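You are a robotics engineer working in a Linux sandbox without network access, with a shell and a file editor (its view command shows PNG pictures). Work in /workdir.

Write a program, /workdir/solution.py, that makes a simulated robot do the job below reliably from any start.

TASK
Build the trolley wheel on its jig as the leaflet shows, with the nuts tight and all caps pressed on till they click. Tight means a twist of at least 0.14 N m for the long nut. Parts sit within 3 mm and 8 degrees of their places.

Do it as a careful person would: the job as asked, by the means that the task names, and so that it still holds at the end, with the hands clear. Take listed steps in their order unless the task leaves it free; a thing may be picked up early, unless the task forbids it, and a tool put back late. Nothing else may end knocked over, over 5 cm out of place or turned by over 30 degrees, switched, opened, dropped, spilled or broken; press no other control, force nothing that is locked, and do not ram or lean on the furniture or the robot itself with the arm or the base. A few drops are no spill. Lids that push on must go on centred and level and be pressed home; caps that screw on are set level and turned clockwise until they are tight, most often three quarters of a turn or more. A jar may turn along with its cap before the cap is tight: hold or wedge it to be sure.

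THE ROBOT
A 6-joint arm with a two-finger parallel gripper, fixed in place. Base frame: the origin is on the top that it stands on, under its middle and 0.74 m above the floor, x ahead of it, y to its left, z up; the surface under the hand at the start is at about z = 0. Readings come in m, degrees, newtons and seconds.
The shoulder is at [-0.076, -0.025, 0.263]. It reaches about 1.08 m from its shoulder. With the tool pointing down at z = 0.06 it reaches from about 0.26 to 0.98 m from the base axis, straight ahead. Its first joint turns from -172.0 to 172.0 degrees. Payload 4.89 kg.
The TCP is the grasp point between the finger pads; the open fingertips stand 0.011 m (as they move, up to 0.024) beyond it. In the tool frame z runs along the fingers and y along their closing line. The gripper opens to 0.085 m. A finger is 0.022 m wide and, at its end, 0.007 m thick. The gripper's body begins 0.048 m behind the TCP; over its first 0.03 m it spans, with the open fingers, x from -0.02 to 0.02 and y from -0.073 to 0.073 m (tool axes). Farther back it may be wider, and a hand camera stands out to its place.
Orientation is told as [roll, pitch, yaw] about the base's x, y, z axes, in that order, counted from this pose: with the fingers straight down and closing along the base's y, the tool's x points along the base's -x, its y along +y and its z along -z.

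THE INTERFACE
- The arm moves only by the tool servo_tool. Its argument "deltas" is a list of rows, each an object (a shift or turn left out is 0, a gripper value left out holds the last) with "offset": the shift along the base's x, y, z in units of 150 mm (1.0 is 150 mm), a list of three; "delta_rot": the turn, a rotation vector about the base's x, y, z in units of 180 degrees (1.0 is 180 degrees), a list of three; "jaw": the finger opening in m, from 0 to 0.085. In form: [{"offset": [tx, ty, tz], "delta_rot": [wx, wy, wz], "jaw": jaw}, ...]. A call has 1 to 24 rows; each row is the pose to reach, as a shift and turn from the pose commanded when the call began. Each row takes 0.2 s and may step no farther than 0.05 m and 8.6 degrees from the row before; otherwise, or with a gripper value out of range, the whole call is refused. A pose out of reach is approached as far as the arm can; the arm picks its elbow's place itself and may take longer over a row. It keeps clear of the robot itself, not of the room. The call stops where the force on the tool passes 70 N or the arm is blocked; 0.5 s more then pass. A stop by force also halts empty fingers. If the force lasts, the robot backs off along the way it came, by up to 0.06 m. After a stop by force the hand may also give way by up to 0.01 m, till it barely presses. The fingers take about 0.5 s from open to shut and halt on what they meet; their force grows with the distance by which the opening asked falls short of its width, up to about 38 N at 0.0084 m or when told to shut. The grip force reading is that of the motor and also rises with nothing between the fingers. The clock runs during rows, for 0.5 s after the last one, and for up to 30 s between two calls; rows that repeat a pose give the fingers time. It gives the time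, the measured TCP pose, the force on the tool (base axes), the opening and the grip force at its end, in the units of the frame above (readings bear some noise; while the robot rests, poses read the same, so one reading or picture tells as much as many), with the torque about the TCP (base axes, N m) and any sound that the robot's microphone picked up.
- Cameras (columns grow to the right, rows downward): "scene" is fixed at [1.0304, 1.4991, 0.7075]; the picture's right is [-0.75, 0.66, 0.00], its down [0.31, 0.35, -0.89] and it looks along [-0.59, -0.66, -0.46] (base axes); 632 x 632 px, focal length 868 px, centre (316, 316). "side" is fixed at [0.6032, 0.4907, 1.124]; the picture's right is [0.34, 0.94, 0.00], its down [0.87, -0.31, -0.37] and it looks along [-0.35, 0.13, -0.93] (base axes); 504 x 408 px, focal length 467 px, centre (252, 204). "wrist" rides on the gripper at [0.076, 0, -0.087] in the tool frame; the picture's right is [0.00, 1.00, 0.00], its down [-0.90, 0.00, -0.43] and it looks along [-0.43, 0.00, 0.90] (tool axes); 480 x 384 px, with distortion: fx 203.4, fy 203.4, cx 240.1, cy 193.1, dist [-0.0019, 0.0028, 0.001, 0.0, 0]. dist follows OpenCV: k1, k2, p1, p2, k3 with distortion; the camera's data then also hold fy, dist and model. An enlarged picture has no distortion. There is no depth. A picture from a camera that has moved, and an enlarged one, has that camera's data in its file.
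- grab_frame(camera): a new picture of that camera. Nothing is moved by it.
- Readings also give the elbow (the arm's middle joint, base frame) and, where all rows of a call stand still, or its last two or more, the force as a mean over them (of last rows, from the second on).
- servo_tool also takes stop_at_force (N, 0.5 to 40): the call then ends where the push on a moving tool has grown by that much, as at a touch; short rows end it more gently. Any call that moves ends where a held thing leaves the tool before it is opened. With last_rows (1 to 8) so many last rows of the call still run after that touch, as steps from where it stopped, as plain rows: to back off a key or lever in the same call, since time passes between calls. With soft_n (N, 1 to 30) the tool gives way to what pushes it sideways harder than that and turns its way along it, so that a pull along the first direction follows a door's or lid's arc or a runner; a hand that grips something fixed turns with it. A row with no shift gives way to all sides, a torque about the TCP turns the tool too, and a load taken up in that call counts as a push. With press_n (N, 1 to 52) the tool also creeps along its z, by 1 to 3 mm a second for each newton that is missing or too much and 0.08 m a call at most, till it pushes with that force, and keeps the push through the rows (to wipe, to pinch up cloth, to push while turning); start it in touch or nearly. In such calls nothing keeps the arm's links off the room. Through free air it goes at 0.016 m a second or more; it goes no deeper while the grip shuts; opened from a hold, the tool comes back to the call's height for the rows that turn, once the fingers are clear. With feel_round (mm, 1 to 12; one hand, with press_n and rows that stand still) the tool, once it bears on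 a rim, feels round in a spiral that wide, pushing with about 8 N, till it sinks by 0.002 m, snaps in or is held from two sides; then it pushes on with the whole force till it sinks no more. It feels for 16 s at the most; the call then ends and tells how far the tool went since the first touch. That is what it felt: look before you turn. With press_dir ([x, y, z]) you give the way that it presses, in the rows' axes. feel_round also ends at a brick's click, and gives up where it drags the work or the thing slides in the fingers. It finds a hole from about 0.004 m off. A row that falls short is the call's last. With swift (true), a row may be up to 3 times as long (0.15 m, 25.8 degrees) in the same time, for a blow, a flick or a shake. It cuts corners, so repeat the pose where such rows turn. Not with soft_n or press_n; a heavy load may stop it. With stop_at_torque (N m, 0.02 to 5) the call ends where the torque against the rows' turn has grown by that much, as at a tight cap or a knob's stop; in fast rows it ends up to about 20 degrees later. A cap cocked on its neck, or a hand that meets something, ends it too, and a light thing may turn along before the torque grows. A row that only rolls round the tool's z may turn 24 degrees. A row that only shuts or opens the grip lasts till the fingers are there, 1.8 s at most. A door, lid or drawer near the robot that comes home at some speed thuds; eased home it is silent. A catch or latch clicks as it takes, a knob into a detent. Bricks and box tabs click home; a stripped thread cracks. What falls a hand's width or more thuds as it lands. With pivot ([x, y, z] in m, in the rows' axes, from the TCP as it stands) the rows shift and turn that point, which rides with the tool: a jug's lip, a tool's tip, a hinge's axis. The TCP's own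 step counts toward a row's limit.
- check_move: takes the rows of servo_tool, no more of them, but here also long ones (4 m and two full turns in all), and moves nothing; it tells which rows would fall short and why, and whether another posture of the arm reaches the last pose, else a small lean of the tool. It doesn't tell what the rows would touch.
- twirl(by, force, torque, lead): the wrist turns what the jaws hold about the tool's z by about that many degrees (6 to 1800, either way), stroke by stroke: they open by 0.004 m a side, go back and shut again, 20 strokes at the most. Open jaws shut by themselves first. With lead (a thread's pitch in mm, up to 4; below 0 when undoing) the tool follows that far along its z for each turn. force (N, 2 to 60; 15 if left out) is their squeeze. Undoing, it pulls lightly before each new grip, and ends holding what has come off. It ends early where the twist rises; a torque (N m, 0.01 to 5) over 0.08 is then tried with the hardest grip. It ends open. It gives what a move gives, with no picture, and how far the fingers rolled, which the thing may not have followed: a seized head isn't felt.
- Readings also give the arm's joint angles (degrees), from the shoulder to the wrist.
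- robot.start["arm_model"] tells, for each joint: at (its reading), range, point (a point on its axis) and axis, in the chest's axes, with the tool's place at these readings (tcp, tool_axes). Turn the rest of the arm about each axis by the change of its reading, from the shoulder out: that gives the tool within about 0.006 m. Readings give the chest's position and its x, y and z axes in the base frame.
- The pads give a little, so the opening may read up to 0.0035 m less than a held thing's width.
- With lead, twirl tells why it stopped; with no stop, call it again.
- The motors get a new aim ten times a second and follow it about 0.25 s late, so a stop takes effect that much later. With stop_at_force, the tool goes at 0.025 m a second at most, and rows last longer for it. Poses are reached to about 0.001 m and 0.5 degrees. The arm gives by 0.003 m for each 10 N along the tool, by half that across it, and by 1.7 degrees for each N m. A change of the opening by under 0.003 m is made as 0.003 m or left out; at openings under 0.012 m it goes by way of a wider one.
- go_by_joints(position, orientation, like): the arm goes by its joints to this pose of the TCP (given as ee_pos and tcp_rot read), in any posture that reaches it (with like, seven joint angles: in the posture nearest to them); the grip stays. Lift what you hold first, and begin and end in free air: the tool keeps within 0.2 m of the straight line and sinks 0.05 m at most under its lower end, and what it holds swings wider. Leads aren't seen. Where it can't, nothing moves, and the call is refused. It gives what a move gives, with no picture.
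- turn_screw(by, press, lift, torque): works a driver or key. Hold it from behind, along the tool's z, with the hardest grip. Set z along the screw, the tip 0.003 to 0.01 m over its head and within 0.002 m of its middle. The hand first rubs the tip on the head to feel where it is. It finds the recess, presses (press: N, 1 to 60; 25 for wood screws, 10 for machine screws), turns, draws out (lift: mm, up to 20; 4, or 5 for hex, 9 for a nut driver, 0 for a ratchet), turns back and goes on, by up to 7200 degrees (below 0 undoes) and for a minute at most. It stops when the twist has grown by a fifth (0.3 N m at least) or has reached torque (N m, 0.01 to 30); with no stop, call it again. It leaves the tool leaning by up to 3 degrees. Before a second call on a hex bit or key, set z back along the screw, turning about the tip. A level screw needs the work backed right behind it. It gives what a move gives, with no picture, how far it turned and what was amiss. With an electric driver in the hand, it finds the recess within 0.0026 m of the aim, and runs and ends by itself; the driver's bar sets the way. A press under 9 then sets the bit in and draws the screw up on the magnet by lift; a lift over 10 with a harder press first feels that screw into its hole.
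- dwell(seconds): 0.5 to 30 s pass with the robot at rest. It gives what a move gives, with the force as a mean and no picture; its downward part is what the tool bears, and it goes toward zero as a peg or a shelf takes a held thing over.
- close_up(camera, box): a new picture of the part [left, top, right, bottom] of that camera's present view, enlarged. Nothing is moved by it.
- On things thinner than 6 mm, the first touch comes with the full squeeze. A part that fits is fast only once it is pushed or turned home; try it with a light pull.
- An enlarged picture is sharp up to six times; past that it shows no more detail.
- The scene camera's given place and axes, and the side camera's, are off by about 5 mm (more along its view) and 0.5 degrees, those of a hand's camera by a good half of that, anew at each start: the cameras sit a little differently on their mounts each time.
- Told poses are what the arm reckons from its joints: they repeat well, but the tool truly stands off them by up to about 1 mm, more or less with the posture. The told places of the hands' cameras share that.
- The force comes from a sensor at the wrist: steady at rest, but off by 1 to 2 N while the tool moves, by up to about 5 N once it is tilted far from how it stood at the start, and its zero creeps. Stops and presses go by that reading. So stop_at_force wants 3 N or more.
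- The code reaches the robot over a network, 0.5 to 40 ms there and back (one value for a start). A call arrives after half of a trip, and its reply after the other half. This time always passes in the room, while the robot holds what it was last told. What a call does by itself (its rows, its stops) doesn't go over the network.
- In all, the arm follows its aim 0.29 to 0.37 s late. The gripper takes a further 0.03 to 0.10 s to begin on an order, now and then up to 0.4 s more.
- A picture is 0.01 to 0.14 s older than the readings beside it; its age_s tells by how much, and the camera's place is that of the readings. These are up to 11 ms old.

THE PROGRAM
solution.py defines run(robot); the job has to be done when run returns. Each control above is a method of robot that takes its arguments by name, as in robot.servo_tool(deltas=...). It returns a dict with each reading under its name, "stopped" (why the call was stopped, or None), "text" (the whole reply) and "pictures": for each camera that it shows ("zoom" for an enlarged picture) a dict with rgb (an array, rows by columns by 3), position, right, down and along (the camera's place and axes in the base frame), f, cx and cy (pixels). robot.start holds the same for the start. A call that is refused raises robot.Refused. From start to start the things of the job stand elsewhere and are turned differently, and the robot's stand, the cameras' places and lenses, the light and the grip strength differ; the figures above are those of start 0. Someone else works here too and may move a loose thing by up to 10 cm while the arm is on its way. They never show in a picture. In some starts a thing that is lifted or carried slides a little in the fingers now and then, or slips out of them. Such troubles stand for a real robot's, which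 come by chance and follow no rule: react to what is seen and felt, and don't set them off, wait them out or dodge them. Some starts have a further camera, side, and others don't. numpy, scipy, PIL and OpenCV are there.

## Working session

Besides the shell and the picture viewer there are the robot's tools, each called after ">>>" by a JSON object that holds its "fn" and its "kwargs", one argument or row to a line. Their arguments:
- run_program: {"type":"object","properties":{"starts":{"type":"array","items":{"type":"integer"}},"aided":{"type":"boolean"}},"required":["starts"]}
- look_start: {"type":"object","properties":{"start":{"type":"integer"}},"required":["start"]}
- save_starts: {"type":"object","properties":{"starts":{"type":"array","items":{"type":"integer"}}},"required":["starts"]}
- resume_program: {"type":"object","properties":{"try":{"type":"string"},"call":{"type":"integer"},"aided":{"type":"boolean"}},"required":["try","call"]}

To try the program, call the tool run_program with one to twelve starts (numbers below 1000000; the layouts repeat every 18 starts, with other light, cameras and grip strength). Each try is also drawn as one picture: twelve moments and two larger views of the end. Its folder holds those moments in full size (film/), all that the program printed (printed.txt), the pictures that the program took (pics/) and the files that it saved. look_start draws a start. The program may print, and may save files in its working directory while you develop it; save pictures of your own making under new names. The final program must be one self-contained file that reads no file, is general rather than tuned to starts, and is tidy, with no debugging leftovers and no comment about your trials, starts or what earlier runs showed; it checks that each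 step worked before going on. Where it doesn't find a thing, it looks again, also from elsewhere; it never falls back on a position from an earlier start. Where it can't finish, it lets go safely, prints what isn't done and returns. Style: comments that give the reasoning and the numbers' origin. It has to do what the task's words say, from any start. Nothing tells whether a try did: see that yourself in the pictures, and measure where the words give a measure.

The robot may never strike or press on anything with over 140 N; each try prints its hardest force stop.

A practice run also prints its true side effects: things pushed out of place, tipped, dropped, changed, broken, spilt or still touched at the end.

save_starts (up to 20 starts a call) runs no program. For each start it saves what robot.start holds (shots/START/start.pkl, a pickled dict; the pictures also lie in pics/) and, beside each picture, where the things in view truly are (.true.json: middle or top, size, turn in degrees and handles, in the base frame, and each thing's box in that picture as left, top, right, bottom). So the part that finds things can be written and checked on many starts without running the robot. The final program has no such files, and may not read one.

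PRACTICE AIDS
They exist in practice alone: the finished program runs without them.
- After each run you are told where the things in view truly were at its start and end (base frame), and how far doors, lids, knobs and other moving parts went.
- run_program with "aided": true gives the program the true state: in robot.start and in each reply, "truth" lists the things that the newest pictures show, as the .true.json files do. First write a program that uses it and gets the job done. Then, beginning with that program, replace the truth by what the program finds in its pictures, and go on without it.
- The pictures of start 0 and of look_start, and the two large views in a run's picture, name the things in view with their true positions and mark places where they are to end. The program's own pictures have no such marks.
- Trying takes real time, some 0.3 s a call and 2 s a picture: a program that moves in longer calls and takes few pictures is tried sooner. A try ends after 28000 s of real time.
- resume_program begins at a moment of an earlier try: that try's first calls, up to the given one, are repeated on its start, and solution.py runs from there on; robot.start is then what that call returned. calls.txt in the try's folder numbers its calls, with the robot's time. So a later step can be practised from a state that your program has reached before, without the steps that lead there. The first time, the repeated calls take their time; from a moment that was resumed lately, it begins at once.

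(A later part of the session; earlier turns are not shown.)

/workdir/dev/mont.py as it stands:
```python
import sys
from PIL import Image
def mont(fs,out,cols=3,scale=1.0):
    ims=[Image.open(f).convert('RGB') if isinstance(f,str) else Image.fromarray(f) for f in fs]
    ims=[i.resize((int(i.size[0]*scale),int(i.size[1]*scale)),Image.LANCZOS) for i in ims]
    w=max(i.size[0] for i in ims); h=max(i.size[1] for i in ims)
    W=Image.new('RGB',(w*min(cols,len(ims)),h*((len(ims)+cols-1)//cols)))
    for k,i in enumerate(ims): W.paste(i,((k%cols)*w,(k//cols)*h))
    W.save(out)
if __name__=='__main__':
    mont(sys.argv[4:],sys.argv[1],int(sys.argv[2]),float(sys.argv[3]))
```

```bash
cd /workdir && cat src/70_job.py
```

```text
# ---------------------------------------------------------------- the leaflet's steps

# Heights of a part's foot over the bench, in mm: clear above what it goes on, surely threaded on,
# where it is let go, and where it is once its own step is done. The stack is hub 45.5, boss top
# 85.8, pin top 93 and stud tops 106.6. The last number is how far the fingers open to let go.
Levels = namedtuple("Levels", "above engaged release seat gap")
LEVELS = {
    HUB: Levels(101, 49, 45.5, 45.5, 14),
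    BEARING: Levels(101, 90.2, 88, 77.8, 10),  # a push fit from 89 down
    SPACER: Levels(101, 89, 86, 75.3, 10),
    DOME: Levels(113, 87, 81.5, 48, 5),  # the finger in its hole has to stay above the boss
    TYRE: Levels(116, 62, 51, 41, 16),
    DISH: Levels(116, 103, 96, 66, 7),  # and here above the pin
    WASHER: Levels(115, 95, 83, 69.8, 5),
    NUT: Levels(114, 102, 95, 72.9, 8),
    STUD_CAP: Levels(114, 102.5, 98.5, 97.4, 8),
    HUB_CAP: Levels(101, 83, 78.5, 77.8, 6),
}
BOSS_TOP, PIN_TOP = 85.8 * MM, 93 * MM
MIDDLE = np.zeros(2)
STEPS = ([(shape, MIDDLE) for shape in (HUB, BEARING, SPACER, BEARING, DOME, TYRE, DISH)]
         + [(shape, stud * MM) for shape in (WASHER, NUT, STUD_CAP) for stud in STUDS[[0, 2, 1, 3]]]  # crosswise
         + [(HUB_CAP, MIDDLE)])
TIGHT = 0.24  # N m: well over the 0.14 asked for, and half of what makes the fingers slip


class Job:
    """Works through the steps; each is a shape and its place off the wheel's axis."""

    def __init__(self, arm):
        self.arm, self.bench = arm, Bench(arm)
        self.hands = Hands(self.bench)
        self.done = 0  # how many of the steps
        self.wheel = self.bench.jig  # on the jig's axis at the bench's level, turned as the hub is

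    def seat(self, step, level):
        return self.wheel @ shift(*step[1], level * MM)

    def sight_wheel(self):
        """Measure how the hub is turned; it has 5 degrees of play. Gives how far off the jig's axis
        it shows, which is the error of the camera from this pose."""
        arm, built = self.arm, self.bench.built
        if not built:
            return np.zeros(3)
        hub, others = built[0], built[1:] + ([Thing(arm.held.shape, arm.pose @ arm.held.pose)] if arm.held else [])
        others += [thing for thing in self.bench.loose if not thing.shape.small]
        # Only the studs tell the turn. Caps hide them, but by then nothing turns the wheel any more.
        capped = any(other.shape in CAPS for other in others)
        centred = raised(self.bench.jig, hub.pose[2, 3])
        guesses = [hub.pose] if capped else [centred @ spin(yaw) for yaw in range(-6, 7, 2)]
        view = arm.look(self.wheel[:3, 3] + Z * 0.095, 0.055)
        pose, match = best_fit(view, HUB, guesses, 0.002, LEVEL_WAYS[:2 if capped else 3], others)
        trace("wheel", [view], HUB, pose, match, others)
        if match < 0.5 or apart(pose, hub.pose) > 0.0015:  # more than the camera errs by
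            return np.zeros(3)
        change = self.wheel @ spin(wrap(yaw_of(pose) - yaw_of(hub.pose), 90)) @ inverse(self.wheel)
        self.wheel = change @ self.wheel
        for thing in built:
            thing.pose = change @ thing.pose
        return pose[:3, 3] - hub.pose[:3, 3]

    def make_room(self, step):
        """Move aside the small parts that the fingers couldn't get at once this part is on."""
        bench, shape = self.bench, step[0]
        mounted = [Thing(shape, self.seat(step, LEVELS[shape].seat))]
        for thing in sorted(bench.loose, key=lambda thing: -thing.middle[2]):
            if thing in bench.loose and thing.shape.small and apart(thing.pose, bench.jig) < 0.2:
                options = [option for option in grasps(thing, slides=(0, -4, 4)) if option.cost < 3]
                out = apart(shift(*thing.middle), bench.jig) - shape.radius
                if out < thing.shape.size + 0.006 or (
                        out < 0.065 and next(bench.ranked(options, thing, mounted, 0.005), None) is None):
                    bench.pin_down(thing)
                    self.hands.set_aside(thing)

    def insert(self, step):
        """Thread the held part on and let it go. If it catches, measure again and try just beside."""
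        arm, hands, (shape, _) = self.arm, self.hands, step
        levels = LEVELS[shape]

        def tool_for(goal, tool):
            part = tool @ arm.held.pose
            level = aligning(part[:3, 2], Z)
            if shape.symmetry == 90:
                level = spin(wrap(yaw_of(goal) - yaw_of(level @ part), 90)) @ level
            return shift(*goal[:3, 3]) @ level @ shift(*-part[:3, 3]) @ tool

        # Where the fingers lack room, it is let go a little higher.
        tools = {(extra, yaw): tool_for(self.seat(step, levels.release + extra), spin(yaw) @ arm.aim)
                 for extra in np.arange(0, min(levels.engaged - levels.release, 9), 2)
                 for yaw in range(0, 360, 90 if shape.symmetry == 90 else 10)}
        option = self.bench.choose([Option(hands.leaning_cost(tool) + 3 * extra, tool, hands.width + 0.002, hands.width)
                                    for (extra, _), tool in tools.items()])
        if option is None:
            raise Trouble(f"there is no way to set the {shape.name} on")
        release = (option.tool @ arm.held.pose)[2, 3] / MM
        rise = (levels.above - release) * MM
        self.bench.travel(raised(option.tool, rise))
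        for offset in ((0, 0), (0, 0), *circle_of(1.2 * MM, 4), *circle_of(2.2 * MM, 8)):
            hands.check_hold()
            # A large part or a leaning hand hides too much of the hub.
            error = self.sight_wheel() if shape.small and tilt_of(arm.aim) > 160 else np.zeros(3)
            tool = tool_for(shift(*error[:2] + offset) @ self.seat(step, release), arm.aim)
            arm.go([raised(tool, rise)], exact=True)
            short = arm.feel(tool, stride=0.003)
            note("   insert", shape.name, "short %.1f" % (short * 1e3), "err", np.round(error * 1e3, 1), np.round(step_between(tool, arm.pose)[:3] * 1e3, 1), arm.force)
            if shape is BEARING and release + short / MM < levels.engaged + 6:
                # The second one drives the spacer ahead of it until it is on the pin itself.
                lowest = arm.tips[2] - short + MM
                short = arm.push(lowest, 55) - lowest + MM
                arm.aim = arm.pose
                note("   pushed", short, arm.force)
            elif shape.small and shape is not WASHER and release + short / MM > levels.engaged:
                arm.feel_round()  # its 8 N would tip a washer out of the fingers
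                short = (arm.pose - tool)[2, 3]
                note("   felt round", np.round(step_between(tool, arm.pose)[:3] * 1e3, 1))
            if release + short / MM < levels.engaged:
                return hands.let_go(levels.gap * MM)
            arm.go([raised(tool, rise)], stride=0.012)
        raise Trouble(f"the {shape.name} wouldn't go on")

    def seen_on(self, step):
        """The part's pose if it is on its place or on the way down to it, else None."""
        shape, bench, place = step[0], self.bench, self.seat(step, 0)
        low, high = LEVELS[shape].seat, max(LEVELS[shape].release, LEVELS[shape].seat + 4)
        views = bench.views_of(Thing(shape, self.seat(step, (low + high) / 2)), slack=(high - low) * MM / 4 + 0.004)
        others = [thing for thing in bench.built if thing.shape is not shape or apart(thing.pose, place) > 0.01]
        yaws = {NUT: range(0, 60, 10), HUB: (0, -4, 4)}.get(shape, (0,))
        # Each level gets a fit of its own: at a wrong one, rings are taken for their neighbours.
        first, _ = max((best_fit(views[0], shape, [self.seat(step, level) @ spin(yaw) for yaw in yaws], 0.002,
                                 ways(np.eye(3) * 0.003, np.eye(3) * 0.05), others)
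                        for level in np.arange(low, high + 5, 3)), key=lambda fit: fit[1])
        pose, _ = triangulate(views, shape, first, others)
        freedom = ways(np.eye(3) * MM, np.eye(3) * 0.05)
        match = np.mean([best_fit(view, shape, [pose], MM, freedom, others)[1] for view in views])
        top = apply(pose, shape.skin[shape.skin[:, 2] > shape.height - 0.003])[None, ::5]
        colour = max(view.sample(bench.tinged(view, LOOKS[shape][0]), top).mean() for view in views)
        trace("on", views, shape, pose, match, others)
        note("   on: colour %.2f depth %.1f off %.1f" % (colour, (first[2, 3] - pose[2, 3]) * 1e3, apart(pose, self.seat(step, 0)) * 1e3))
        # A part that is there matches 0.7 and more. What lies under its place matches less, or has
        # another colour, or is too low.
        there = (match > 0.6 and colour > 0.15 and apart(pose, place) < 0.004 + 0.03 * shape.size
                 and low - 4 < pose[2, 3] / MM < high + 8)
        return pose if there else None

    def press(self, point, opening, lowest, most, enough=0.0):
        """Push down on this point with the fingertips, unless they first touch as low as is enough.
        Gives the levels at which they touch and to which they get."""
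        arm = self.arm
        tools = [tips_at(point + Z * 0.002, yaw, 0, opening) for yaw in ANY_YAW]
        option = self.bench.choose([Option(0, raised(tool, 0.012), opening, opening) for tool in tools])
        if option is None:
            raise Trouble("there is no way to press")
        self.bench.travel(option.tool, opening, exact=True)
        arm.feel(raised(option.tool, -0.02))
        touch = arm.tips[2]
        level = arm.push(lowest, most) if touch > enough else touch
        note("   press touch %.1f level %.1f" % (touch * 1e3, level * 1e3), arm.heard)
        arm.go([raised(option.tool, 0.01)], stride=0.02)
        return touch, level

    def push_in(self, step, pose):
        """Each part drives the ones under it on. Shut fingers push it down to the pin's top. There
        a bearing can't tip any more, and fingers that straddle the pin take it on to the boss."""
        shape, last = step[0], self.bench.built[-1].shape is SPACER
        top, middle = pose[2, 3] + shape.height, self.wheel[:3, 3]
        if top > PIN_TOP + 0.003 and self.press(middle + Z * top, 0, PIN_TOP + MM, 64)[1] > PIN_TOP + 0.003:
            raise Trouble(f"the {shape.name} didn't go down the pin")
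        if shape is SPACER:
            return
        # Half-open fingers yield under the load, so it is a fresh light touch that tells the level.
        enough = BOSS_TOP + (0.001 if last else 0.003)
        for _ in range(4):
            top, _ = self.press(middle + Z * PIN_TOP, 0.0195, BOSS_TOP + (-0.002 if last else MM), 64, enough)
            if top < enough:
                return
        if top > BOSS_TOP + 0.0025:
            raise Trouble("the bearing didn't go all the way in")

    def click(self, step, pose):
        """Press a cap home with the shut fingers. It has to be heard, or be felt to sit that low;
        fingers that get 3 mm lower still have missed it."""
        shape = step[0]
        home = LEVELS[shape].seat * MM + shape.height
        _, level = self.press(apply(pose, Z * shape.height), 0, home - 0.003, 60)
        if level < home - 0.003 or ("snap" not in self.arm.heard and level > home + 0.0005):
            raise Trouble(f"the {shape.name} didn't click")

    def settle(self, step, pose):
        """A part that should have slid down by itself and hasn't is helped at its high side."""
        shape = step[0]
        for _ in range(4):
            rim = apply(pose, np.c_[circle_of({HUB: 17, TYRE: 88, WASHER: 9}.get(shape, 58) * MM, 24), np.zeros(24)])
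            high = rim[np.argmax(rim[:, 2])]
            if high[2] < (LEVELS[shape].seat + 3) * MM:
                return
            thick = {HUB: 40, DISH: 3}.get(shape, shape.height / MM) * MM
            self.press(high + Z * thick, 0, LEVELS[shape].seat * MM + thick, 25)
            pose = self.seen_on(step)
            if pose is None:
                break
        raise Trouble(f"the {shape.name} doesn't sit right")

    def surround(self, pose):
        """Bring the open fingers down beside a nut's flats, the tips above the boss and the flange."""
        arm, point = self.arm, np.r_[apply(pose, NUT.middle)[:2], max(pose[2, 3] + 0.016, 0.088)]
        yaw = arm.plane_yaw(point) + wrap(yaw_of(pose) - arm.plane_yaw(point), 60)
        tool = tips_at(point, yaw, 0, 0.017)
        self.bench.travel(raised(tool, 0.03), 0.027, exact=True)
        if arm.feel(tool) > 0.002:
            raise Trouble("the fingers didn't get round the nut")

    def tighten(self, step, pose, snug=False):
        """Run a nut down, centring anew every two turns, until it holds the twist."""
        arm = self.arm
        for _ in range(10):  # the M8 thread takes it down by 1.25 mm a turn
            self.surround(pose)
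            if snug and pose[2, 3] < (LEVELS[NUT].seat + 2) * MM and self.holds_twist():
                return self.hands.let_go(0.009)
            snug = bool(arm.call("twirl", by=720, force=15, torque=0.2, lead=1.25)["stopped"])
            arm.aim = arm.pose
            arm.go([raised(arm.aim, 0.03)], 0.028, stride=0.012)
            self.sight_wheel()
            pose = self.seen_on(step)
            if pose is None:
                break
        raise Trouble("a nut didn't get tight")

    def holds_twist(self):
        """Grip hard and turn clockwise in small steps; whether the twist comes up within 45 degrees."""
        arm, twists = self.arm, []
        zero = arm.twist
        if not 0.012 < arm.squeeze(0.017) < 0.021:
            raise Trouble("the fingers didn't find the nut")
        while len(twists) < 22 and max(twists, default=0) < TIGHT:
            arm.move([arm.aim @ spin(2)] * 2)
            twists.append(arm.twist - zero)
        note("   twist", np.round(twists, 2), "w %.1f" % (arm.opening * 1e3))
        return max(twists) >= TIGHT

    def mount(self, index):
        """One step of the leaflet. After a trouble, see first what is on the wheel and on the bench."""
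        step, bench, (shape, _) = STEPS[index], self.bench, STEPS[index]
        finish = {BEARING: self.push_in, SPACER: self.push_in, NUT: self.tighten, STUD_CAP: self.click,
                  HUB_CAP: self.click}.get(shape, self.settle)
        roomy = shape.small
        for attempt in range(12):
            try:
                pose = None
                if attempt:
                    self.hands.free()
                    pose = self.seen_on(step)
                if pose is None:
                    if attempt or not index:
                        bench.survey([later for later, _ in STEPS[index:]], shape if attempt else None)
                    if attempt and index:  # what fell on the studs may have turned the hub
                        bench.views_of(bench.built[0], 1)
                        self.sight_wheel()
                    if not roomy:
                        self.make_room(step)
                        roomy = True
                    self.hands.fetch(shape)
                    self.insert(step)
                    pose = self.seen_on(step)
                if pose is None:
                    raise Trouble(f"the {shape.name} isn't on the wheel")
                finish(step, pose)
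                break
            except Trouble as trouble:
                print(f"Trying again: {trouble}.")
        else:
            raise Trouble(f"the {shape.name} couldn't be mounted")
        if shape in (BEARING, SPACER):  # what it drove on is out of sight in the hub
            del bench.built[1:]
        bench.built.append(Thing(shape, self.seat(step, LEVELS[shape].seat)))
        self.sight_wheel()

    def check_nuts(self):
        """Tightening one nut may ease the others, and it turns the wheel to the end of its play:
        try them once more, then turn the wheel back by one of them."""
        arm, steps = self.arm, [step for step in STEPS if step[0] is NUT]
        unchecked = steps[:3]  # the fourth was the last to be tightened
        for _ in range(12):
            try:
                step = (unchecked or steps)[0]
                pose = self.seen_on(step)
                self.sight_wheel()
                off = wrap(yaw_of(self.bench.jig) - yaw_of(self.wheel), 90)
                note("   wheel off", off)
                if pose is None:
                    raise Trouble("a nut isn't to be seen on its stud")
                if unchecked:
                    self.tighten(step, pose, snug=True)
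                    unchecked.pop(0)
                elif abs(off) < 1.5:
                    return
                else:
                    self.surround(pose)
                    arm.squeeze(0.017)
                    # The arm gives by about a degree's worth before the wheel follows.
                    arm.move([self.wheel @ spin(off + np.sign(off)) @ inverse(self.wheel) @ arm.aim] * 3)
                    self.hands.let_go(0.009)
            except Trouble as trouble:
                print(f"Trying again: {trouble}.")
                with suppress(Trouble):
                    self.hands.free()
        print("A nut may be loose, or the wheel a little turned on its jig.")

    def build(self):
        while self.done < len(STEPS):
            if STEPS[self.done][0] is STUD_CAP and STEPS[self.done - 1][0] is NUT:
                self.check_nuts()
            self.mount(self.done)
            self.done += 1


def begin(arm):
    """Find the jig and the rack, in a second and a third go if need be."""
    for _ in range(2):
        try:
            return Job(arm)
        except Trouble as trouble:
            print(f"Trying again: {trouble}.")
    return Job(arm)


def run(robot):
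    arm, job = Arm(robot), None
    try:
        job = begin(arm)
        job.build()
    except Trouble as trouble:
        left = ", ".join(shape.name for shape, _ in STEPS[job.done if job else 0:])
        print(f"Stopped: {trouble}. Not mounted: {left}.")
        with suppress(Trouble):
            if job:
                job.hands.free()
    with suppress(Trouble):  # the hand ends well clear of the wheel
        arm.go([raised(arm.aim, max(0.25 - arm.aim[2, 3], 0))])
```

```bash
cd /workdir && grep -n "stud cap\|down\|####" runs/056_start1009/trace.txt | cut -c1-160; ls runs/056_start1009 | head -20; ls runs/056_start1009/pics | tail
```

```text
29:  [27] scan stud cap [181.0, 610.6, 0.0] yaw 0.0 tilt 0.0 m=0.91  t=13
30:  [28] scan stud cap [257.2, 598.4, 0.0] yaw 0.0 tilt 0.0 m=0.87  t=14
32:  [30] scan stud cap [260.8, 724.5, 8.0] yaw -0.0 tilt 0.0 m=0.99  t=18
33:  [31] scan stud cap [76.9, 533.8, 0.0] yaw 0.0 tilt 0.0 m=0.96  t=19
50:   down [ 0.3  0.2 -0. ] cost 3.0
57:   down [ 0.  -0.1  0.1] cost 1.4229560936958782e-07
69:   down [-0.8 -0.2  0.3] cost 1.4229560936958782e-07
74:#### the lower rim half slipped out of the fingers.
87:  [76] scan stud cap [180.6, 610.7, 0.0] yaw 0.0 tilt 0.0 m=0.89  t=40
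89:  [78] scan stud cap [260.5, 724.6, 8.0] yaw -0.0 tilt 0.0 m=0.97  t=43
92:  [81] scan stud cap [245.9, 626.3, 8.5] yaw 39.2 tilt 90.0 m=0.75  t=47
93:  [82] scan stud cap [258.9, 597.0, 0.0] yaw 0.0 tilt 0.0 m=0.90  t=48
139:   down [-0.3 -0.1  0. ] cost 2.763680565652441
151:   down [-0.   0.   0.4] cost 1.4229560936958782e-07
158:   down [-0.6  0.   0.5] cost 1.4229560936958782e-07
163:  [146] inspect stud cap [180.7, 611.0, 0.0] yaw 0.1 tilt 0.0 m=0.86  t=94
164:  [148] glance stud cap [176.2, 606.3, -0.0] yaw 0.1 tilt 0.0 m=0.04  t=94
165:#### the stud cap has moved.
182:  [165] scan stud cap [260.7, 724.2, 8.0] yaw -0.0 tilt 0.0 m=0.96  t=101
185:  [168] scan stud cap [128.3, 670.2, 0.0] yaw 0.0 tilt 0.0 m=0.86  t=105
186:  [169] scan stud cap [246.3, 626.0, 8.5] yaw 38.9 tilt 90.0 m=0.73  t=106
187:  [170] scan stud cap [259.2, 596.6, 0.0] yaw 0.0 tilt 0.0 m=0.90  t=108
200:  [184] inspect stud cap [258.8, 597.1, 0.0] yaw 0.1 tilt 0.0 m=0.95  t=116
201:  [186] glance stud cap [258.9, 597.1, -0.0] yaw 0.1 tilt 0.0 m=0.99  t=117
202:   down [-0.1  0.3  0.6] cost 2.00000020123638
203:  [187] held stud cap [258.5, 596.9, 27.8] yaw 0.1 tilt 0.7 m=0.96  t=117
205:  [188] held stud cap [80.1, 780.0, 29.6] yaw 44.9 tilt 0.5 m=0.89  t=117
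209:   down [-0.3 -0.2 -0.2] cost 0.0
216:   down [-0.1 -0.2 -0.4] cost 0.0
221:  [199] inspect stud cap [245.5, 626.3, 8.5] yaw 40.3 tilt 90.0 m=0.74  t=125
222:  [201] glance stud cap [246.4, 626.2, 8.5] yaw 39.9 tilt 90.0 m=0.68  t=127
223:   down [0.4 0.3 2.3] cost 11.0
224:#### the fingers met something beside the stud cap.
241:  [218] scan stud cap [246.0, 625.9, 8.5] yaw 39.2 tilt 90.0 m=0.75  t=132
242:  [219] scan stud cap [260.5, 724.2, 8.0] yaw -0.0 tilt 0.0 m=0.97  t=134
244:  [221] scan stud cap [127.9, 670.2, 0.0] yaw 0.0 tilt 0.0 m=0.94  t=137
246:  [223] scan stud cap [80.0, 778.7, 0.0] yaw 0.0 tilt 0.0 m=0.92  t=139
259:  [237] inspect stud cap [245.1, 626.6, 8.5] yaw 40.6 tilt 90.0 m=0.68  t=151
260:  [239] glance stud cap [245.2, 627.0, 8.5] yaw 40.1 tilt 90.0 m=0.69  t=154
261:   down [0.  0.4 2.5] cost 11.0
262:#### the fingers met something beside the stud cap.
263:#### Stopped: abort. Not mounted: tyre, upper rim half, bearing, spacer, be
264:#### finished
calls.txt
film
film.png
log.pkl
moves.txt
pics
printed.txt
solution.py
state0.pkl
state1.pkl
state2.pkl
state_end.pkl
trace.txt
v000.jpg
v001.jpg
v002.jpg
v003.jpg
v004.jpg
v005.jpg
v006.jpg
638_zoom.json
638_zoom.png
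639_zoom.json
639_zoom.png
642_zoom.json
642_zoom.png
645_zoom.json
645_zoom.png
648_zoom.json
648_zoom.png
```

```bash
cd /workdir && python3 dev/mont.py tmp/a.png 3 1 runs/056_start1009/v199.jpg runs/056_start1009/v200.jpg runs/056_start1009/v201.jpg runs/056_start1009/v237.jpg runs/056_start1009/v238.jpg runs/056_start1009/v239.jpg; cat src/20_shapes.py
```

```text
# ---------------------------------------------------------------- the parts' shapes

class Shape:
    """A thing as the edges that a camera sees of it and as solids that hide edges or are in the way.

    Sizes are given in mm. The origin is the middle of the foot and z is the thing's axis.
    """
    CELL = 0.1  # mm, the grid on which a solid's section is drawn

    def __init__(self, name, radius, height, symmetry=0):
        self.name, self.radius, self.height = name, radius * MM, height * MM
        self.symmetry = symmetry  # degrees after which it looks the same; 0 if it is round
        self.middle = np.array([0, 0, self.height / 2])
        self.size = np.hypot(self.radius, self.height / 2)
        self.small = self.size < 0.03
        self.points, self.tangents = np.zeros((0, 3)), np.zeros((0, 3))
        self.folds = np.zeros((0, 2, 3))  # a soft edge's two face normals; zero for a sharp one
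        self.flanks, self.solids = np.zeros((0, 6)), []

    def _edge(self, points, tangents, folds=0.0):
        self.points = np.vstack([self.points, points * MM])
        self.tangents = np.vstack([self.tangents, tangents])
        self.folds = np.vstack([self.folds, np.broadcast_to(folds, (len(points), 2, 3))])

    def _section(self, polygon):
        cell = max(self.CELL, np.ptp(polygon) / 1500)
        low = polygon.min(0) - 2 * cell
        corners = np.round((polygon - low) / cell).astype(np.int32)
        grid = cv2.fillPoly(np.zeros(corners.max(0)[::-1] + 3, np.uint8), [corners], 1)
        grid = cv2.erode(grid, np.ones((3, 3), np.uint8)) > 0

        def contains(a, b):
            col = np.clip((a / MM - low[0]) / cell + 0.5, 0, grid.shape[1] - 1).astype(int)
            row = np.clip((b / MM - low[1]) / cell + 0.5, 0, grid.shape[0] - 1).astype(int)
            return grid[row, col]
        return contains

    def rings(self, circles, at=((0, 0),), faces=((0, 0), (0, 0))):
        """Circular edges, each as (radius, height)."""
        for x, y in at:
            for radius, z in circles:
                out = np.pad(circle_of(1, int(np.clip(16 * radius ** 0.5, 24, 96))), ((0, 0), (0, 1)))
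                folds = np.stack([outward * out + up * Z for outward, up in faces], 1)
                self._edge([x, y, z] + radius * out, np.cross(Z, out), folds)
        return self

    def lathe(self, profile, at=((0, 0),)):
        """A turned solid from its (radius, height) profile."""
        contains = self._section(np.array(profile, float))
        for x, y in at:
            self.solids.append(lambda p, x=x * MM, y=y * MM:
                               contains(np.hypot(p[..., 0] - x, p[..., 1] - y), p[..., 2]))
        return self

    def outline(self, profile, at=((0, 0),)):
        """A smooth stretch of a profile, which shows as an edge only where it turns out of sight."""
        profile = np.array(profile, float)
        runs = np.diff(profile, axis=0)
        lengths = np.linalg.norm(runs, axis=1)
        normals = runs[:, ::-1] * [1, -1] / lengths[:, None]
        for start, run, length, normal in zip(profile, runs, lengths, normals):
            count = int(np.clip(length, 1, 10))
            for radius, z in start + run * (np.arange(count)[:, None] + 0.5) / count:
                self.flanks = np.vstack([self.flanks, *([*np.array([x, y, radius, z]) * MM, *normal] for x, y in at)])
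        for corner, before, after in zip(profile[1:], normals, normals[1:]):
            self.rings([corner], at, (before, after))
        return self

    def line(self, a, b, count):
        a, b = np.array(a, float), np.array(b, float)
        along = np.linspace(0.12, 0.88, count)[:, None]
        self._edge(a + along * (b - a), np.tile((b - a) / np.linalg.norm(b - a), (count, 1)))

    def prism(self, polygon, bottom, top, levels=(), uprights=0, count=8):
        """An extruded solid, with edges round it at these levels."""
        polygon = np.array(polygon, float)
        contains = self._section(polygon)
        self.solids.append(lambda p: contains(p[..., 0], p[..., 1])
                           & (p[..., 2] > (bottom + 0.1) * MM) & (p[..., 2] < (top - 0.1) * MM))
        for a, b in zip(polygon, np.roll(polygon, 1, 0)):
            for z in levels:
                self.line([*a, z], [*b, z], count)
            if uprights:
                self.line([*a, bottom], [*a, top], uprights)
        return self

    def contains(self, points):
        inside = np.linalg.norm(points - self.middle, axis=-1) < self.size
        near = points[inside]
        inside[inside] = np.any([solid(near) for solid in self.solids], axis=0)
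        return inside

    @cached_property
    def skin(self):
        """Points all over the surface, at least 1 mm apart."""
        step = max(MM, self.size / 45)
        across = np.arange(-self.radius, self.radius + step, step)
        up = np.arange(self.height - 0.3 * MM, 0, -step)
        grid = np.stack(np.meshgrid(across, across, up), -1)
        solid = self.contains(grid)
        return grid[solid & ~binary_erosion(solid)]

    def edges(self, eye):
        """Edge points and their directions for an eye at this place in the thing's own frame."""
        facing = np.einsum("pfk,pk->pf", self.folds, eye - self.points)
        seen = facing.prod(1) <= 0
        points, tangents = [self.points[seen]], [self.tangents[seen]]
        # A flank's silhouette is where its normal is square to the line of sight.
        x, y, radius, z, out, up = self.flanks.T
        with np.errstate(divide="ignore", invalid="ignore"):
            cosine = (out * radius - up * (eye[2] - z)) / (out * np.hypot(eye[0] - x, eye[1] - y))
        seen = np.abs(cosine) < 1
        for side in (1, -1):
            angle = np.arctan2(eye[1] - y, eye[0] - x) + side * np.arccos(np.clip(cosine, -1, 1))
            point = np.c_[x + radius * np.cos(angle), y + radius * np.sin(angle), z][seen]
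            tangent = np.cross(np.c_[out * np.cos(angle), out * np.sin(angle), up][seen], point - eye)
            points.append(point)
            tangents.append(tangent / np.linalg.norm(tangent, axis=1, keepdims=True))
        return np.vstack(points), np.vstack(tangents)


def circle_of(radius, count):
    angles = np.linspace(0, 2 * np.pi, count, endpoint=False)
    return radius * np.c_[np.cos(angles), np.sin(angles)]


def rectangle(x, y):
    return [(-x, -y), (x, -y), (x, y), (-x, y)]


def tube(inner, outer, height, chamfer):
    return [(inner + chamfer, 0), (outer - chamfer, 0), (outer, chamfer), (outer, height - chamfer),
            (outer - chamfer, height), (inner + chamfer, height), (inner, height - chamfer), (inner, chamfer)]


# All sizes come from circles and lines fitted to calibrated close-ups of the things.
STUDS = circle_of(44, 4)

JIG = Shape("jig", 85, 93, 90)
for _quarter in range(4):  # the yellow blocks; the slots between them lie along x and y
    _block = [(30, -16.3, 0), (45.7, -30.2, 0), (55, 0, 0), (45.7, 30.2, 0), (30, 16.3, 0)]
    JIG.prism(apply(spin(45 + 90 * _quarter), _block)[:, :2], 44, 54.5, [54.5])
JIG.prism(circle_of(83.5, 4), 0, 13).lathe([(0, 0), (30, 0), (30, 36), (56, 36), (56, 44), (0, 44)])
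JIG.lathe([(0, 44), (6, 44), (6, 90.5), (4.4, 93), (0, 93)]).rings([(4.4, 93)])

RACK = Shape("washer rack", 115, 24, 180).prism(rectangle(67.5, 93), 0, 8, [8], count=20)
RACK.lathe([(0, 8), (7, 8), (7, 17), (4, 17), (4, 24), (0, 24)], [(-45.5, y) for y in (-73, -25, 23, 71)])

STAND = Shape("robot's plate", 280, 125).prism([(-120, -220), (160, -220), (160, 140), (-120, 140)], 80, 125)

# The room that the leaflet may take up: its foot is along x and it leans back by 31 degrees.
LEAFLET = Shape("leaflet", 500, 300)
LEAFLET.solids.append(lambda p: (np.abs(p[..., 0]) < 0.36) & (p[..., 1] > 0.6 * p[..., 2]) & (p[..., 1] < 0.25))

HUB = Shape("hub", 56, 61, 90)
HUB.lathe([(6.2, 6), (20, 6), (20, 11), (56, 11), (56, 17), (55.4, 17.6), (20, 17.6), (20, 38.8), (18.8, 40),
           (15.4, 40), (14.2, 38.8), (14.2, 6.5), (6.2, 6.5)]).rings([(55.4, 17.6), (18.8, 40), (15.4, 40)])
HUB.lathe([(0, 17), (4, 17), (4, 59.5), (3, 61), (0, 61)], STUDS).outline([(4, 30), (4, 59)], STUDS)
HUB.rings([(3, 61)], STUDS)

BEARING = Shape("bearing", 14, 8).lathe(tube(6.1, 14, 8, 0.6)).outline([(14, 1), (14, 7)])
for _face, _seal in ((0, 0.9), (8, 7.1)):  # seen flatter than 1 in 2, the rings on a face run together
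    BEARING.rings([(13.4, _face)]).rings([(12.3, _face), (11.6, _seal), (8.4, _seal), (7.7, _face), (6.8, _face)],
                                         faces=((1, 2), (1, -2)))

SPACER = Shape("spacer", 9.5, 18).lathe(tube(6.3, 9.5, 18, 0.7)).outline([(9.5, 1), (9.5, 17)])
SPACER.rings([(8.8, 18), (7, 18), (9.5, 17.3), (9.5, 0.7), (8.8, 0), (7, 0)])

WASHER = Shape("washer", 11, 3).lathe(tube(4.5, 11, 3, 0.7)).rings([(10.3, 3), (5.2, 3), (10.3, 0), (5.2, 0)])

DISH = Shape("upper rim half", 75, 18, 90)
DISH.lathe([(20.4, 0), (64, 0), (65.7, 2), (65.7, 15), (74, 15), (75, 16), (75, 18), (62.5, 18), (62.5, 3), (20.4, 3)])
DISH.rings([(20.4, 3), (62.5, 18), (74.7, 18)]).rings([(4.75, 3)], STUDS)

DOME = Shape("lower rim half", 75, 18, 90)
DOME.lathe([(20.4, 18), (64.4, 18), (67, 15.2), (67, 3), (75, 3), (75, 0), (63, 0), (63, 15), (20.4, 15)])
DOME.rings([(20.4, 18), (64.4, 18), (74.7, 3)]).rings([(4.75, 18)], STUDS)

_TYRE = [(78.9, 44), (76.3, 40), (69.5, 40), (67.7, 38), (67.5, 12), (69.5, 10), (76.3, 10), (78.9, 6), (88.5, 0),
         (102, 5.5), (107.2, 13.5), (110, 25), (107.2, 36.5), (102, 44.5), (88.5, 50), (78.9, 44)]
TYRE = Shape("tyre", 110, 50).lathe(_TYRE).outline(_TYRE).rings([(76.3, 40), (78.9, 44), (67.7, 38)])

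NUT = Shape("long nut", 9.8, 24, 60).prism(circle_of(17 / 3 ** 0.5, 6), 0, 24, [0, 24], 12)
NUT.rings([(4.3, 24), (4.3, 0)])

_CAP = [(8.5, 0.3)] + [(8.5 * np.cos(t), 11.7 + 5.5 * np.sin(t)) for t in np.linspace(0, np.pi / 2, 9)]
STUD_CAP = Shape("stud cap", 8.5, 17.2).lathe([(0, 0), (8.5, 0), *_CAP]).outline(_CAP)
STUD_CAP.rings([(4.3, 0), (8.5, 0.3), (8.5, 8.7)])

_DOME = [(22.4 * t, 24 - 3.8 * t ** 2) for t in np.linspace(1, 0, 6)]
HUB_CAP = Shape("hub cap", 23.7, 24).lathe([(0, 0), (23.7, 0), (23.7, 17), *_DOME]).outline([(23.7, 1), (23.7, 17)])
HUB_CAP.rings([(20.2, 0), (21.2, 0), (23.7, 0.3), (23.7, 17), (22.4, 20.2)])
CAPS = (STUD_CAP, HUB_CAP)
```

View /workdir/tmp/a.png

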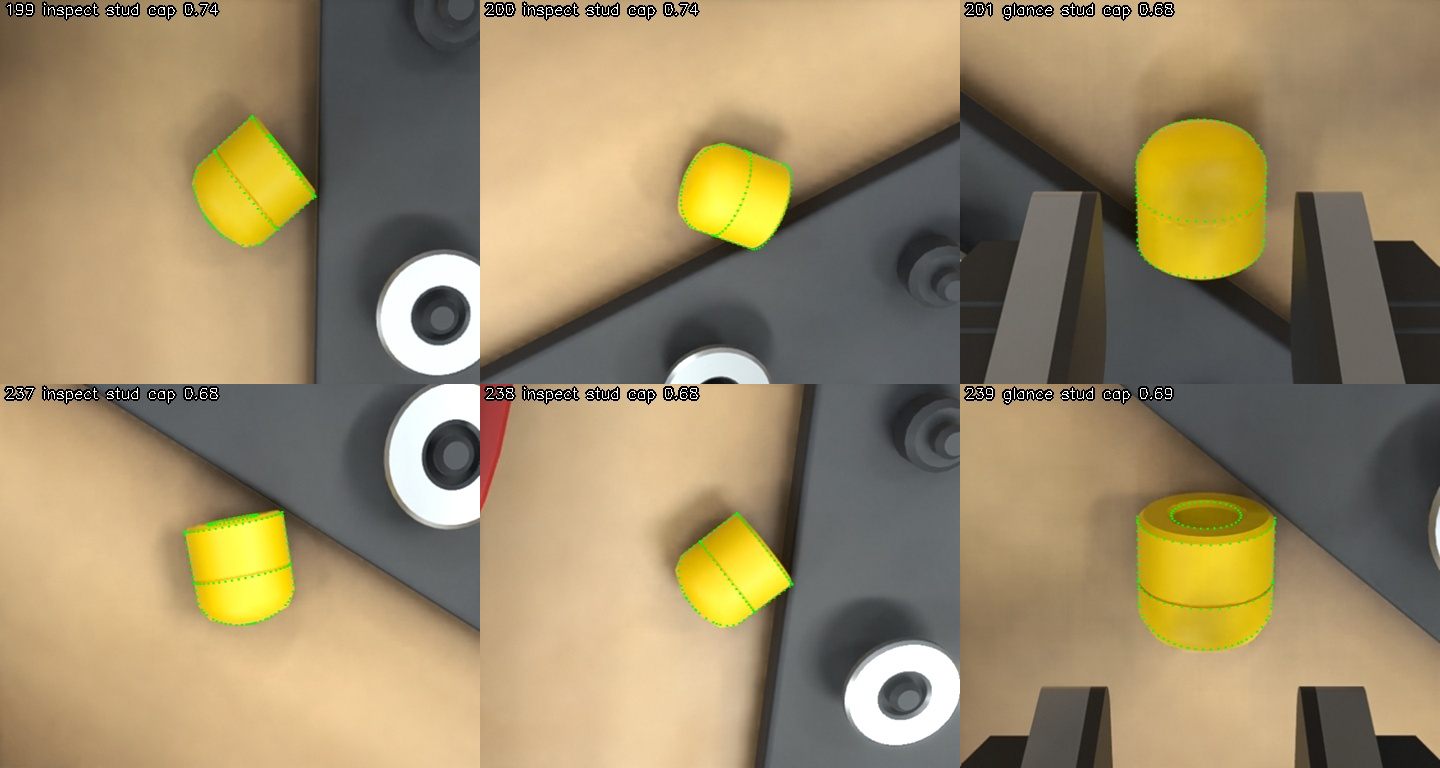

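```bash
cd /workdir && grep -v "scan " runs/056_start1007/trace.txt | cut -c1-150 | sed -n '/tyre/,$p' | head -70; echo ======; grep -v "scan " runs/056_start1005/trace.txt | grep -n "upper\|####" | cut -c1-150 | tail -30; grep "scan upper" runs/056_start1005/trace.txt | cut -c1-150
```

```text
=== step 2 tyre clock 347 call 252
  [98] inspect long nut [227.5, 550.0, 74.5] yaw 10.5 tilt 90.0 m=0.22  t=82
#### the long nut isn't where it was.
  [100] on tyre [199.6, 500.8, 27.8] yaw 44.7 tilt 3.5 m=0.20  t=82
   on: colour 0.06 depth 13.8 off 0.3
  [124] wheel hub [199.7, 500.5, 45.5] yaw 44.8 tilt 0.0 m=0.97  t=105
  [125] inspect washer [222.5, 653.2, 17.0] yaw 0.0 tilt 0.0 m=0.97  t=106
  [127] glance washer [222.4, 653.1, 17.0] yaw 0.1 tilt 0.0 m=0.87  t=106
   down [0.  0.1 0.3] cost 2.8459121400222404e-07
  [128] held washer [222.4, 653.5, 44.3] yaw 0.1 tilt 0.7 m=0.96  t=106
   held d [-0.5  0.4  0.8] rot [ 0.4  0.5 -0. ] w 20.4
  [129] held washer [79.0, 700.6, 31.0] yaw 15.1 tilt 0.2 m=0.94  t=106
   held d [-0.4 -0.   0.3] rot [ 0.1  0.  -0. ] w 20.4
  [130] inspect hub cap [266.9, 408.2, 0.0] yaw -0.1 tilt 0.0 m=0.83  t=108
  [132] glance hub cap [267.0, 408.1, 0.0] yaw -0.3 tilt 0.0 m=0.93  t=109
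   down [0.4 0.1 0.3] cost 2.0123637985610307e-07
  [133] held hub cap [267.9, 408.3, 28.3] yaw -0.3 tilt 0.3 m=0.80  t=109
   held d [ 0.4 -0.6 -0.4] rot [-0.2 -0.2  0. ] w 47.7
  [134] held hub cap [178.6, 849.9, 29.6] yaw 29.6 tilt 0.4 m=0.89  t=109
   held d [ 0.1 -0.  -0.1] rot [0.1 0.1 0. ] w 47.7
  [135] inspect spacer [187.7, 403.7, 0.0] yaw 0.1 tilt 0.0 m=0.94  t=110
  [137] glance spacer [187.4, 403.3, -0.0] yaw 0.3 tilt 0.0 m=0.78  t=110
   down [ 0.1  0.3 -0.1] cost 1.4229560936958782e-07
  [138] held spacer [187.7, 403.5, 27.5] yaw 0.8 tilt 0.3 m=0.90  t=111
   held d [-0.5 -0.1  1. ] rot [-0.4 -0.1  0. ] w 18.9
  [139] held spacer [68.2, 819.9, 29.9] yaw 30.3 tilt 0.3 m=0.92  t=111
   held d [ 0.   0.2 -0.3] rot [ 0.  -0.1  0. ] w 18.9
  [140] inspect stud cap [307.5, 523.3, 0.0] yaw 0.0 tilt 0.0 m=0.92  t=112
  [142] glance stud cap [308.0, 523.1, -0.0] yaw 0.1 tilt 0.0 m=0.93  t=112
   down [ 0.4  0.2 -0.1] cost 2.4646322079509747e-07
  [143] held stud cap [307.8, 523.6, 27.9] yaw 0.1 tilt 0.7 m=0.75  t=112
   held d [-0.4 -0.4  0.1] rot [ 0.1 -0.7 -0. ] w 16.8
  [144] held stud cap [49.4, 760.5, 29.4] yaw 30.2 tilt 0.2 m=0.90  t=112
   held d [-0.2  0.1 -0.1] rot [-0.   0.1 -0. ] w 16.8
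  [145] inspect stud cap [302.1, 476.4, 0.0] yaw 0.0 tilt 0.0 m=0.87  t=113
  [147] glance stud cap [302.1, 476.4, 0.0] yaw 0.0 tilt 0.0 m=0.95  t=114
   down [ 0.  -0.3  0.5] cost 1.4229560936958782e-07
  [148] held stud cap [302.3, 475.9, 28.6] yaw 0.0 tilt 3.2 m=0.89  t=114
   held d [ 1.  -0.1 -0.7] rot [-0.5 -3.2  0. ] w 16.8
  [149] held stud cap [350.0, 331.0, 29.2] yaw -14.9 tilt 0.7 m=0.93  t=114
   held d [-0.1  0.4  0. ] rot [ 0.3 -0.6  0. ] w 16.8
  [150] inspect tyre [204.6, 242.1, 0.0] yaw 0.0 tilt 0.0 m=0.89  t=114
  [152] glance tyre [205.0, 242.4, 0.0] yaw 0.2 tilt 0.0 m=0.61  t=114
   down [ 0.1 -0.7 -0.5] cost 0.9257499791375743
  [153] held tyre [204.5, 242.2, 27.0] yaw 0.2 tilt 1.2 m=0.61  t=115
   held d [-0.1 -0.9  1.1] rot [-0.5  0.7  0. ] w 43.2
#### Trying again: TESTDROP tyre r=35.
  [154] on tyre [203.2, 500.0, 48.2] yaw 44.6 tilt 8.2 m=0.89  t=115
   on: colour 0.79 depth 1.3 off 3.5
   press touch 110.5 level 104.9 
  [156] on tyre [203.7, 499.3, 53.7] yaw 44.8 tilt 3.6 m=0.68  t=116
   on: colour 0.81 depth -8.8 off 4.1
   press touch 111.2 level 108.3 
  [158] on tyre [203.4, 498.4, 53.7] yaw 44.7 tilt 3.6 m=0.74  t=117
   on: colour 0.75 depth -8.7 off 4.2
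   press touch 110.4 level 107.5 
  [160] on tyre [201.9, 499.3, 60.9] yaw 44.8 tilt 3.2 m=0.25  t=118
   on: colour 0.65 depth -13.5 off 2.4
#### the tyre doesn't sit right.
  [162] on tyre [204.8, 499.7, 49.2] yaw 44.7 tilt 7.2 m=0.87  t=119
   on: colour 0.78 depth 0.8 off 5.1
   press touch 109.9 level 107.8 
  [164] on tyre [204.0, 500.0, 48.2] yaw 44.7 tilt 6.7 m=0.86  t=119
   on: colour 0.81 depth 1.8 off 4.2
   press touch 109.5 level 107.2 
  [166] on tyre [203.4, 500.0, 49.1] yaw 44.7 tilt 6.6 m=0.88  t=120
   on: colour 0.77 depth 0.3 off 3.6
   press touch 107.8 level 106.1 
  [168] on tyre [202.7, 500.8, 47.8] yaw 44.6 tilt 5.8 m=0.84  t=121
   on: colour 0.90 depth 0.8 off 3.0
======
95:#### Trying again: TESTDROP tyre r=22.
111:=== step 3 upper rim half clock 776 call 556
112:  [202] inspect upper rim half [292.7, 931.1, 0.0] yaw 28.3 tilt 0.0 m=0.95  t=160
113:  [204] glance upper rim half [292.3, 930.8, -1.0] yaw 27.9 tilt 0.0 m=0.96  t=161
115:  [205] inspect upper rim half [244.7, 789.0, 4.6] yaw 28.3 tilt 4.8 m=1.00  t=164
116:  [207] glance upper rim half [244.8, 789.2, 5.3] yaw 28.4 tilt 4.8 m=0.93  t=165
118:  [208] held upper rim half [244.9, 792.2, 33.5] yaw 29.1 tilt 4.4 m=0.95  t=165
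120:#### Trying again: TESTDROP upper rim half r=94.
121:  [209] on upper rim half [149.5, 500.7, 61.8] yaw 49.6 tilt 1.3 m=0.68  t=166
124:  [257] inspect upper rim half [100.1, 383.5, 53.5] yaw 36.9 tilt 50.7 m=0.59  t=227
126:  [260] inspect upper rim half [100.1, 380.7, 35.8] yaw -140.4 tilt 42.4 m=0.31  t=234
127:#### the upper rim half isn't where it was.
128:  [262] on upper rim half [149.2, 500.6, 63.8] yaw 49.3 tilt 2.1 m=0.46  t=235
131:  [312] inspect upper rim half [100.1, 382.9, 52.5] yaw 37.8 tilt 51.3 m=0.71  t=290
133:  [315] inspect upper rim half [100.1, 380.7, 36.9] yaw -141.5 tilt 41.7 m=0.30  t=295
134:#### the upper rim half isn't where it was.
135:  [317] on upper rim half [149.4, 500.6, 62.4] yaw 49.0 tilt 1.3 m=0.63  t=296
138:  [368] inspect upper rim half [100.3, 383.6, 54.0] yaw 36.6 tilt 50.6 m=0.61  t=349
140:  [371] inspect upper rim half [98.0, 378.9, 55.1] yaw -141.1 tilt 40.8 m=0.29  t=355
141:#### the upper rim half isn't where it was.
142:  [373] on upper rim half [149.1, 501.7, 68.8] yaw 50.0 tilt 0.8 m=0.62  t=356
144:  [422] inspect upper rim half [100.3, 382.2, 49.7] yaw 38.3 tilt 51.5 m=0.83  t=399
146:  [425] inspect upper rim half [100.3, 381.7, 50.5] yaw 38.1 tilt 51.8 m=0.86  t=405
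147:  [427] glance upper rim half [100.5, 382.1, 50.7] yaw 37.9 tilt 51.8 m=0.89  t=405
149:  [428] held upper rim half [102.0, 386.4, 80.1] yaw 44.0 tilt 56.2 m=0.83  t=405
151:  [429] held upper rim half [149.8, 500.2, 115.8] yaw 49.7 tilt 1.4 m=0.92  t=405
153:   insert upper rim half short 0.0 err [0. 0. 0.] [ 0.1  0.3 -0.1] [-0.3 -0.4 -2.6]
154:  [430] on upper rim half [150.2, 500.9, 64.2] yaw 49.2 tilt 0.3 m=0.88  t=407
157:#### finished
167:####  2084, in guarded
  [21] scan upper rim half [292.9, 930.8, 0.0] yaw 28.3 tilt 0.0 m=0.96  t=20
  [50] scan upper rim half [292.9, 930.8, 0.0] yaw 28.6 tilt 0.0 m=0.96  t=45
  [74] scan upper rim half [203.1, 446.8, 0.0] yaw 60.2 tilt 0.0 m=0.24  t=55
  [99] scan upper rim half [292.9, 930.5, 0.0] yaw 28.4 tilt 0.0 m=0.96  t=72
  [174] scan upper rim half [293.2, 930.8, 0.0] yaw 28.4 tilt 0.0 m=0.97  t=137
  [246] scan upper rim half [116.0, 380.4, 0.0] yaw 40.7 tilt 0.0 m=0.23  t=196
  [301] scan upper rim half [116.2, 380.8, 0.0] yaw 41.2 tilt 0.0 m=0.24  t=261
  [357] scan upper rim half [116.4, 380.8, 0.0] yaw 41.1 tilt 0.0 m=0.25  t=320
```

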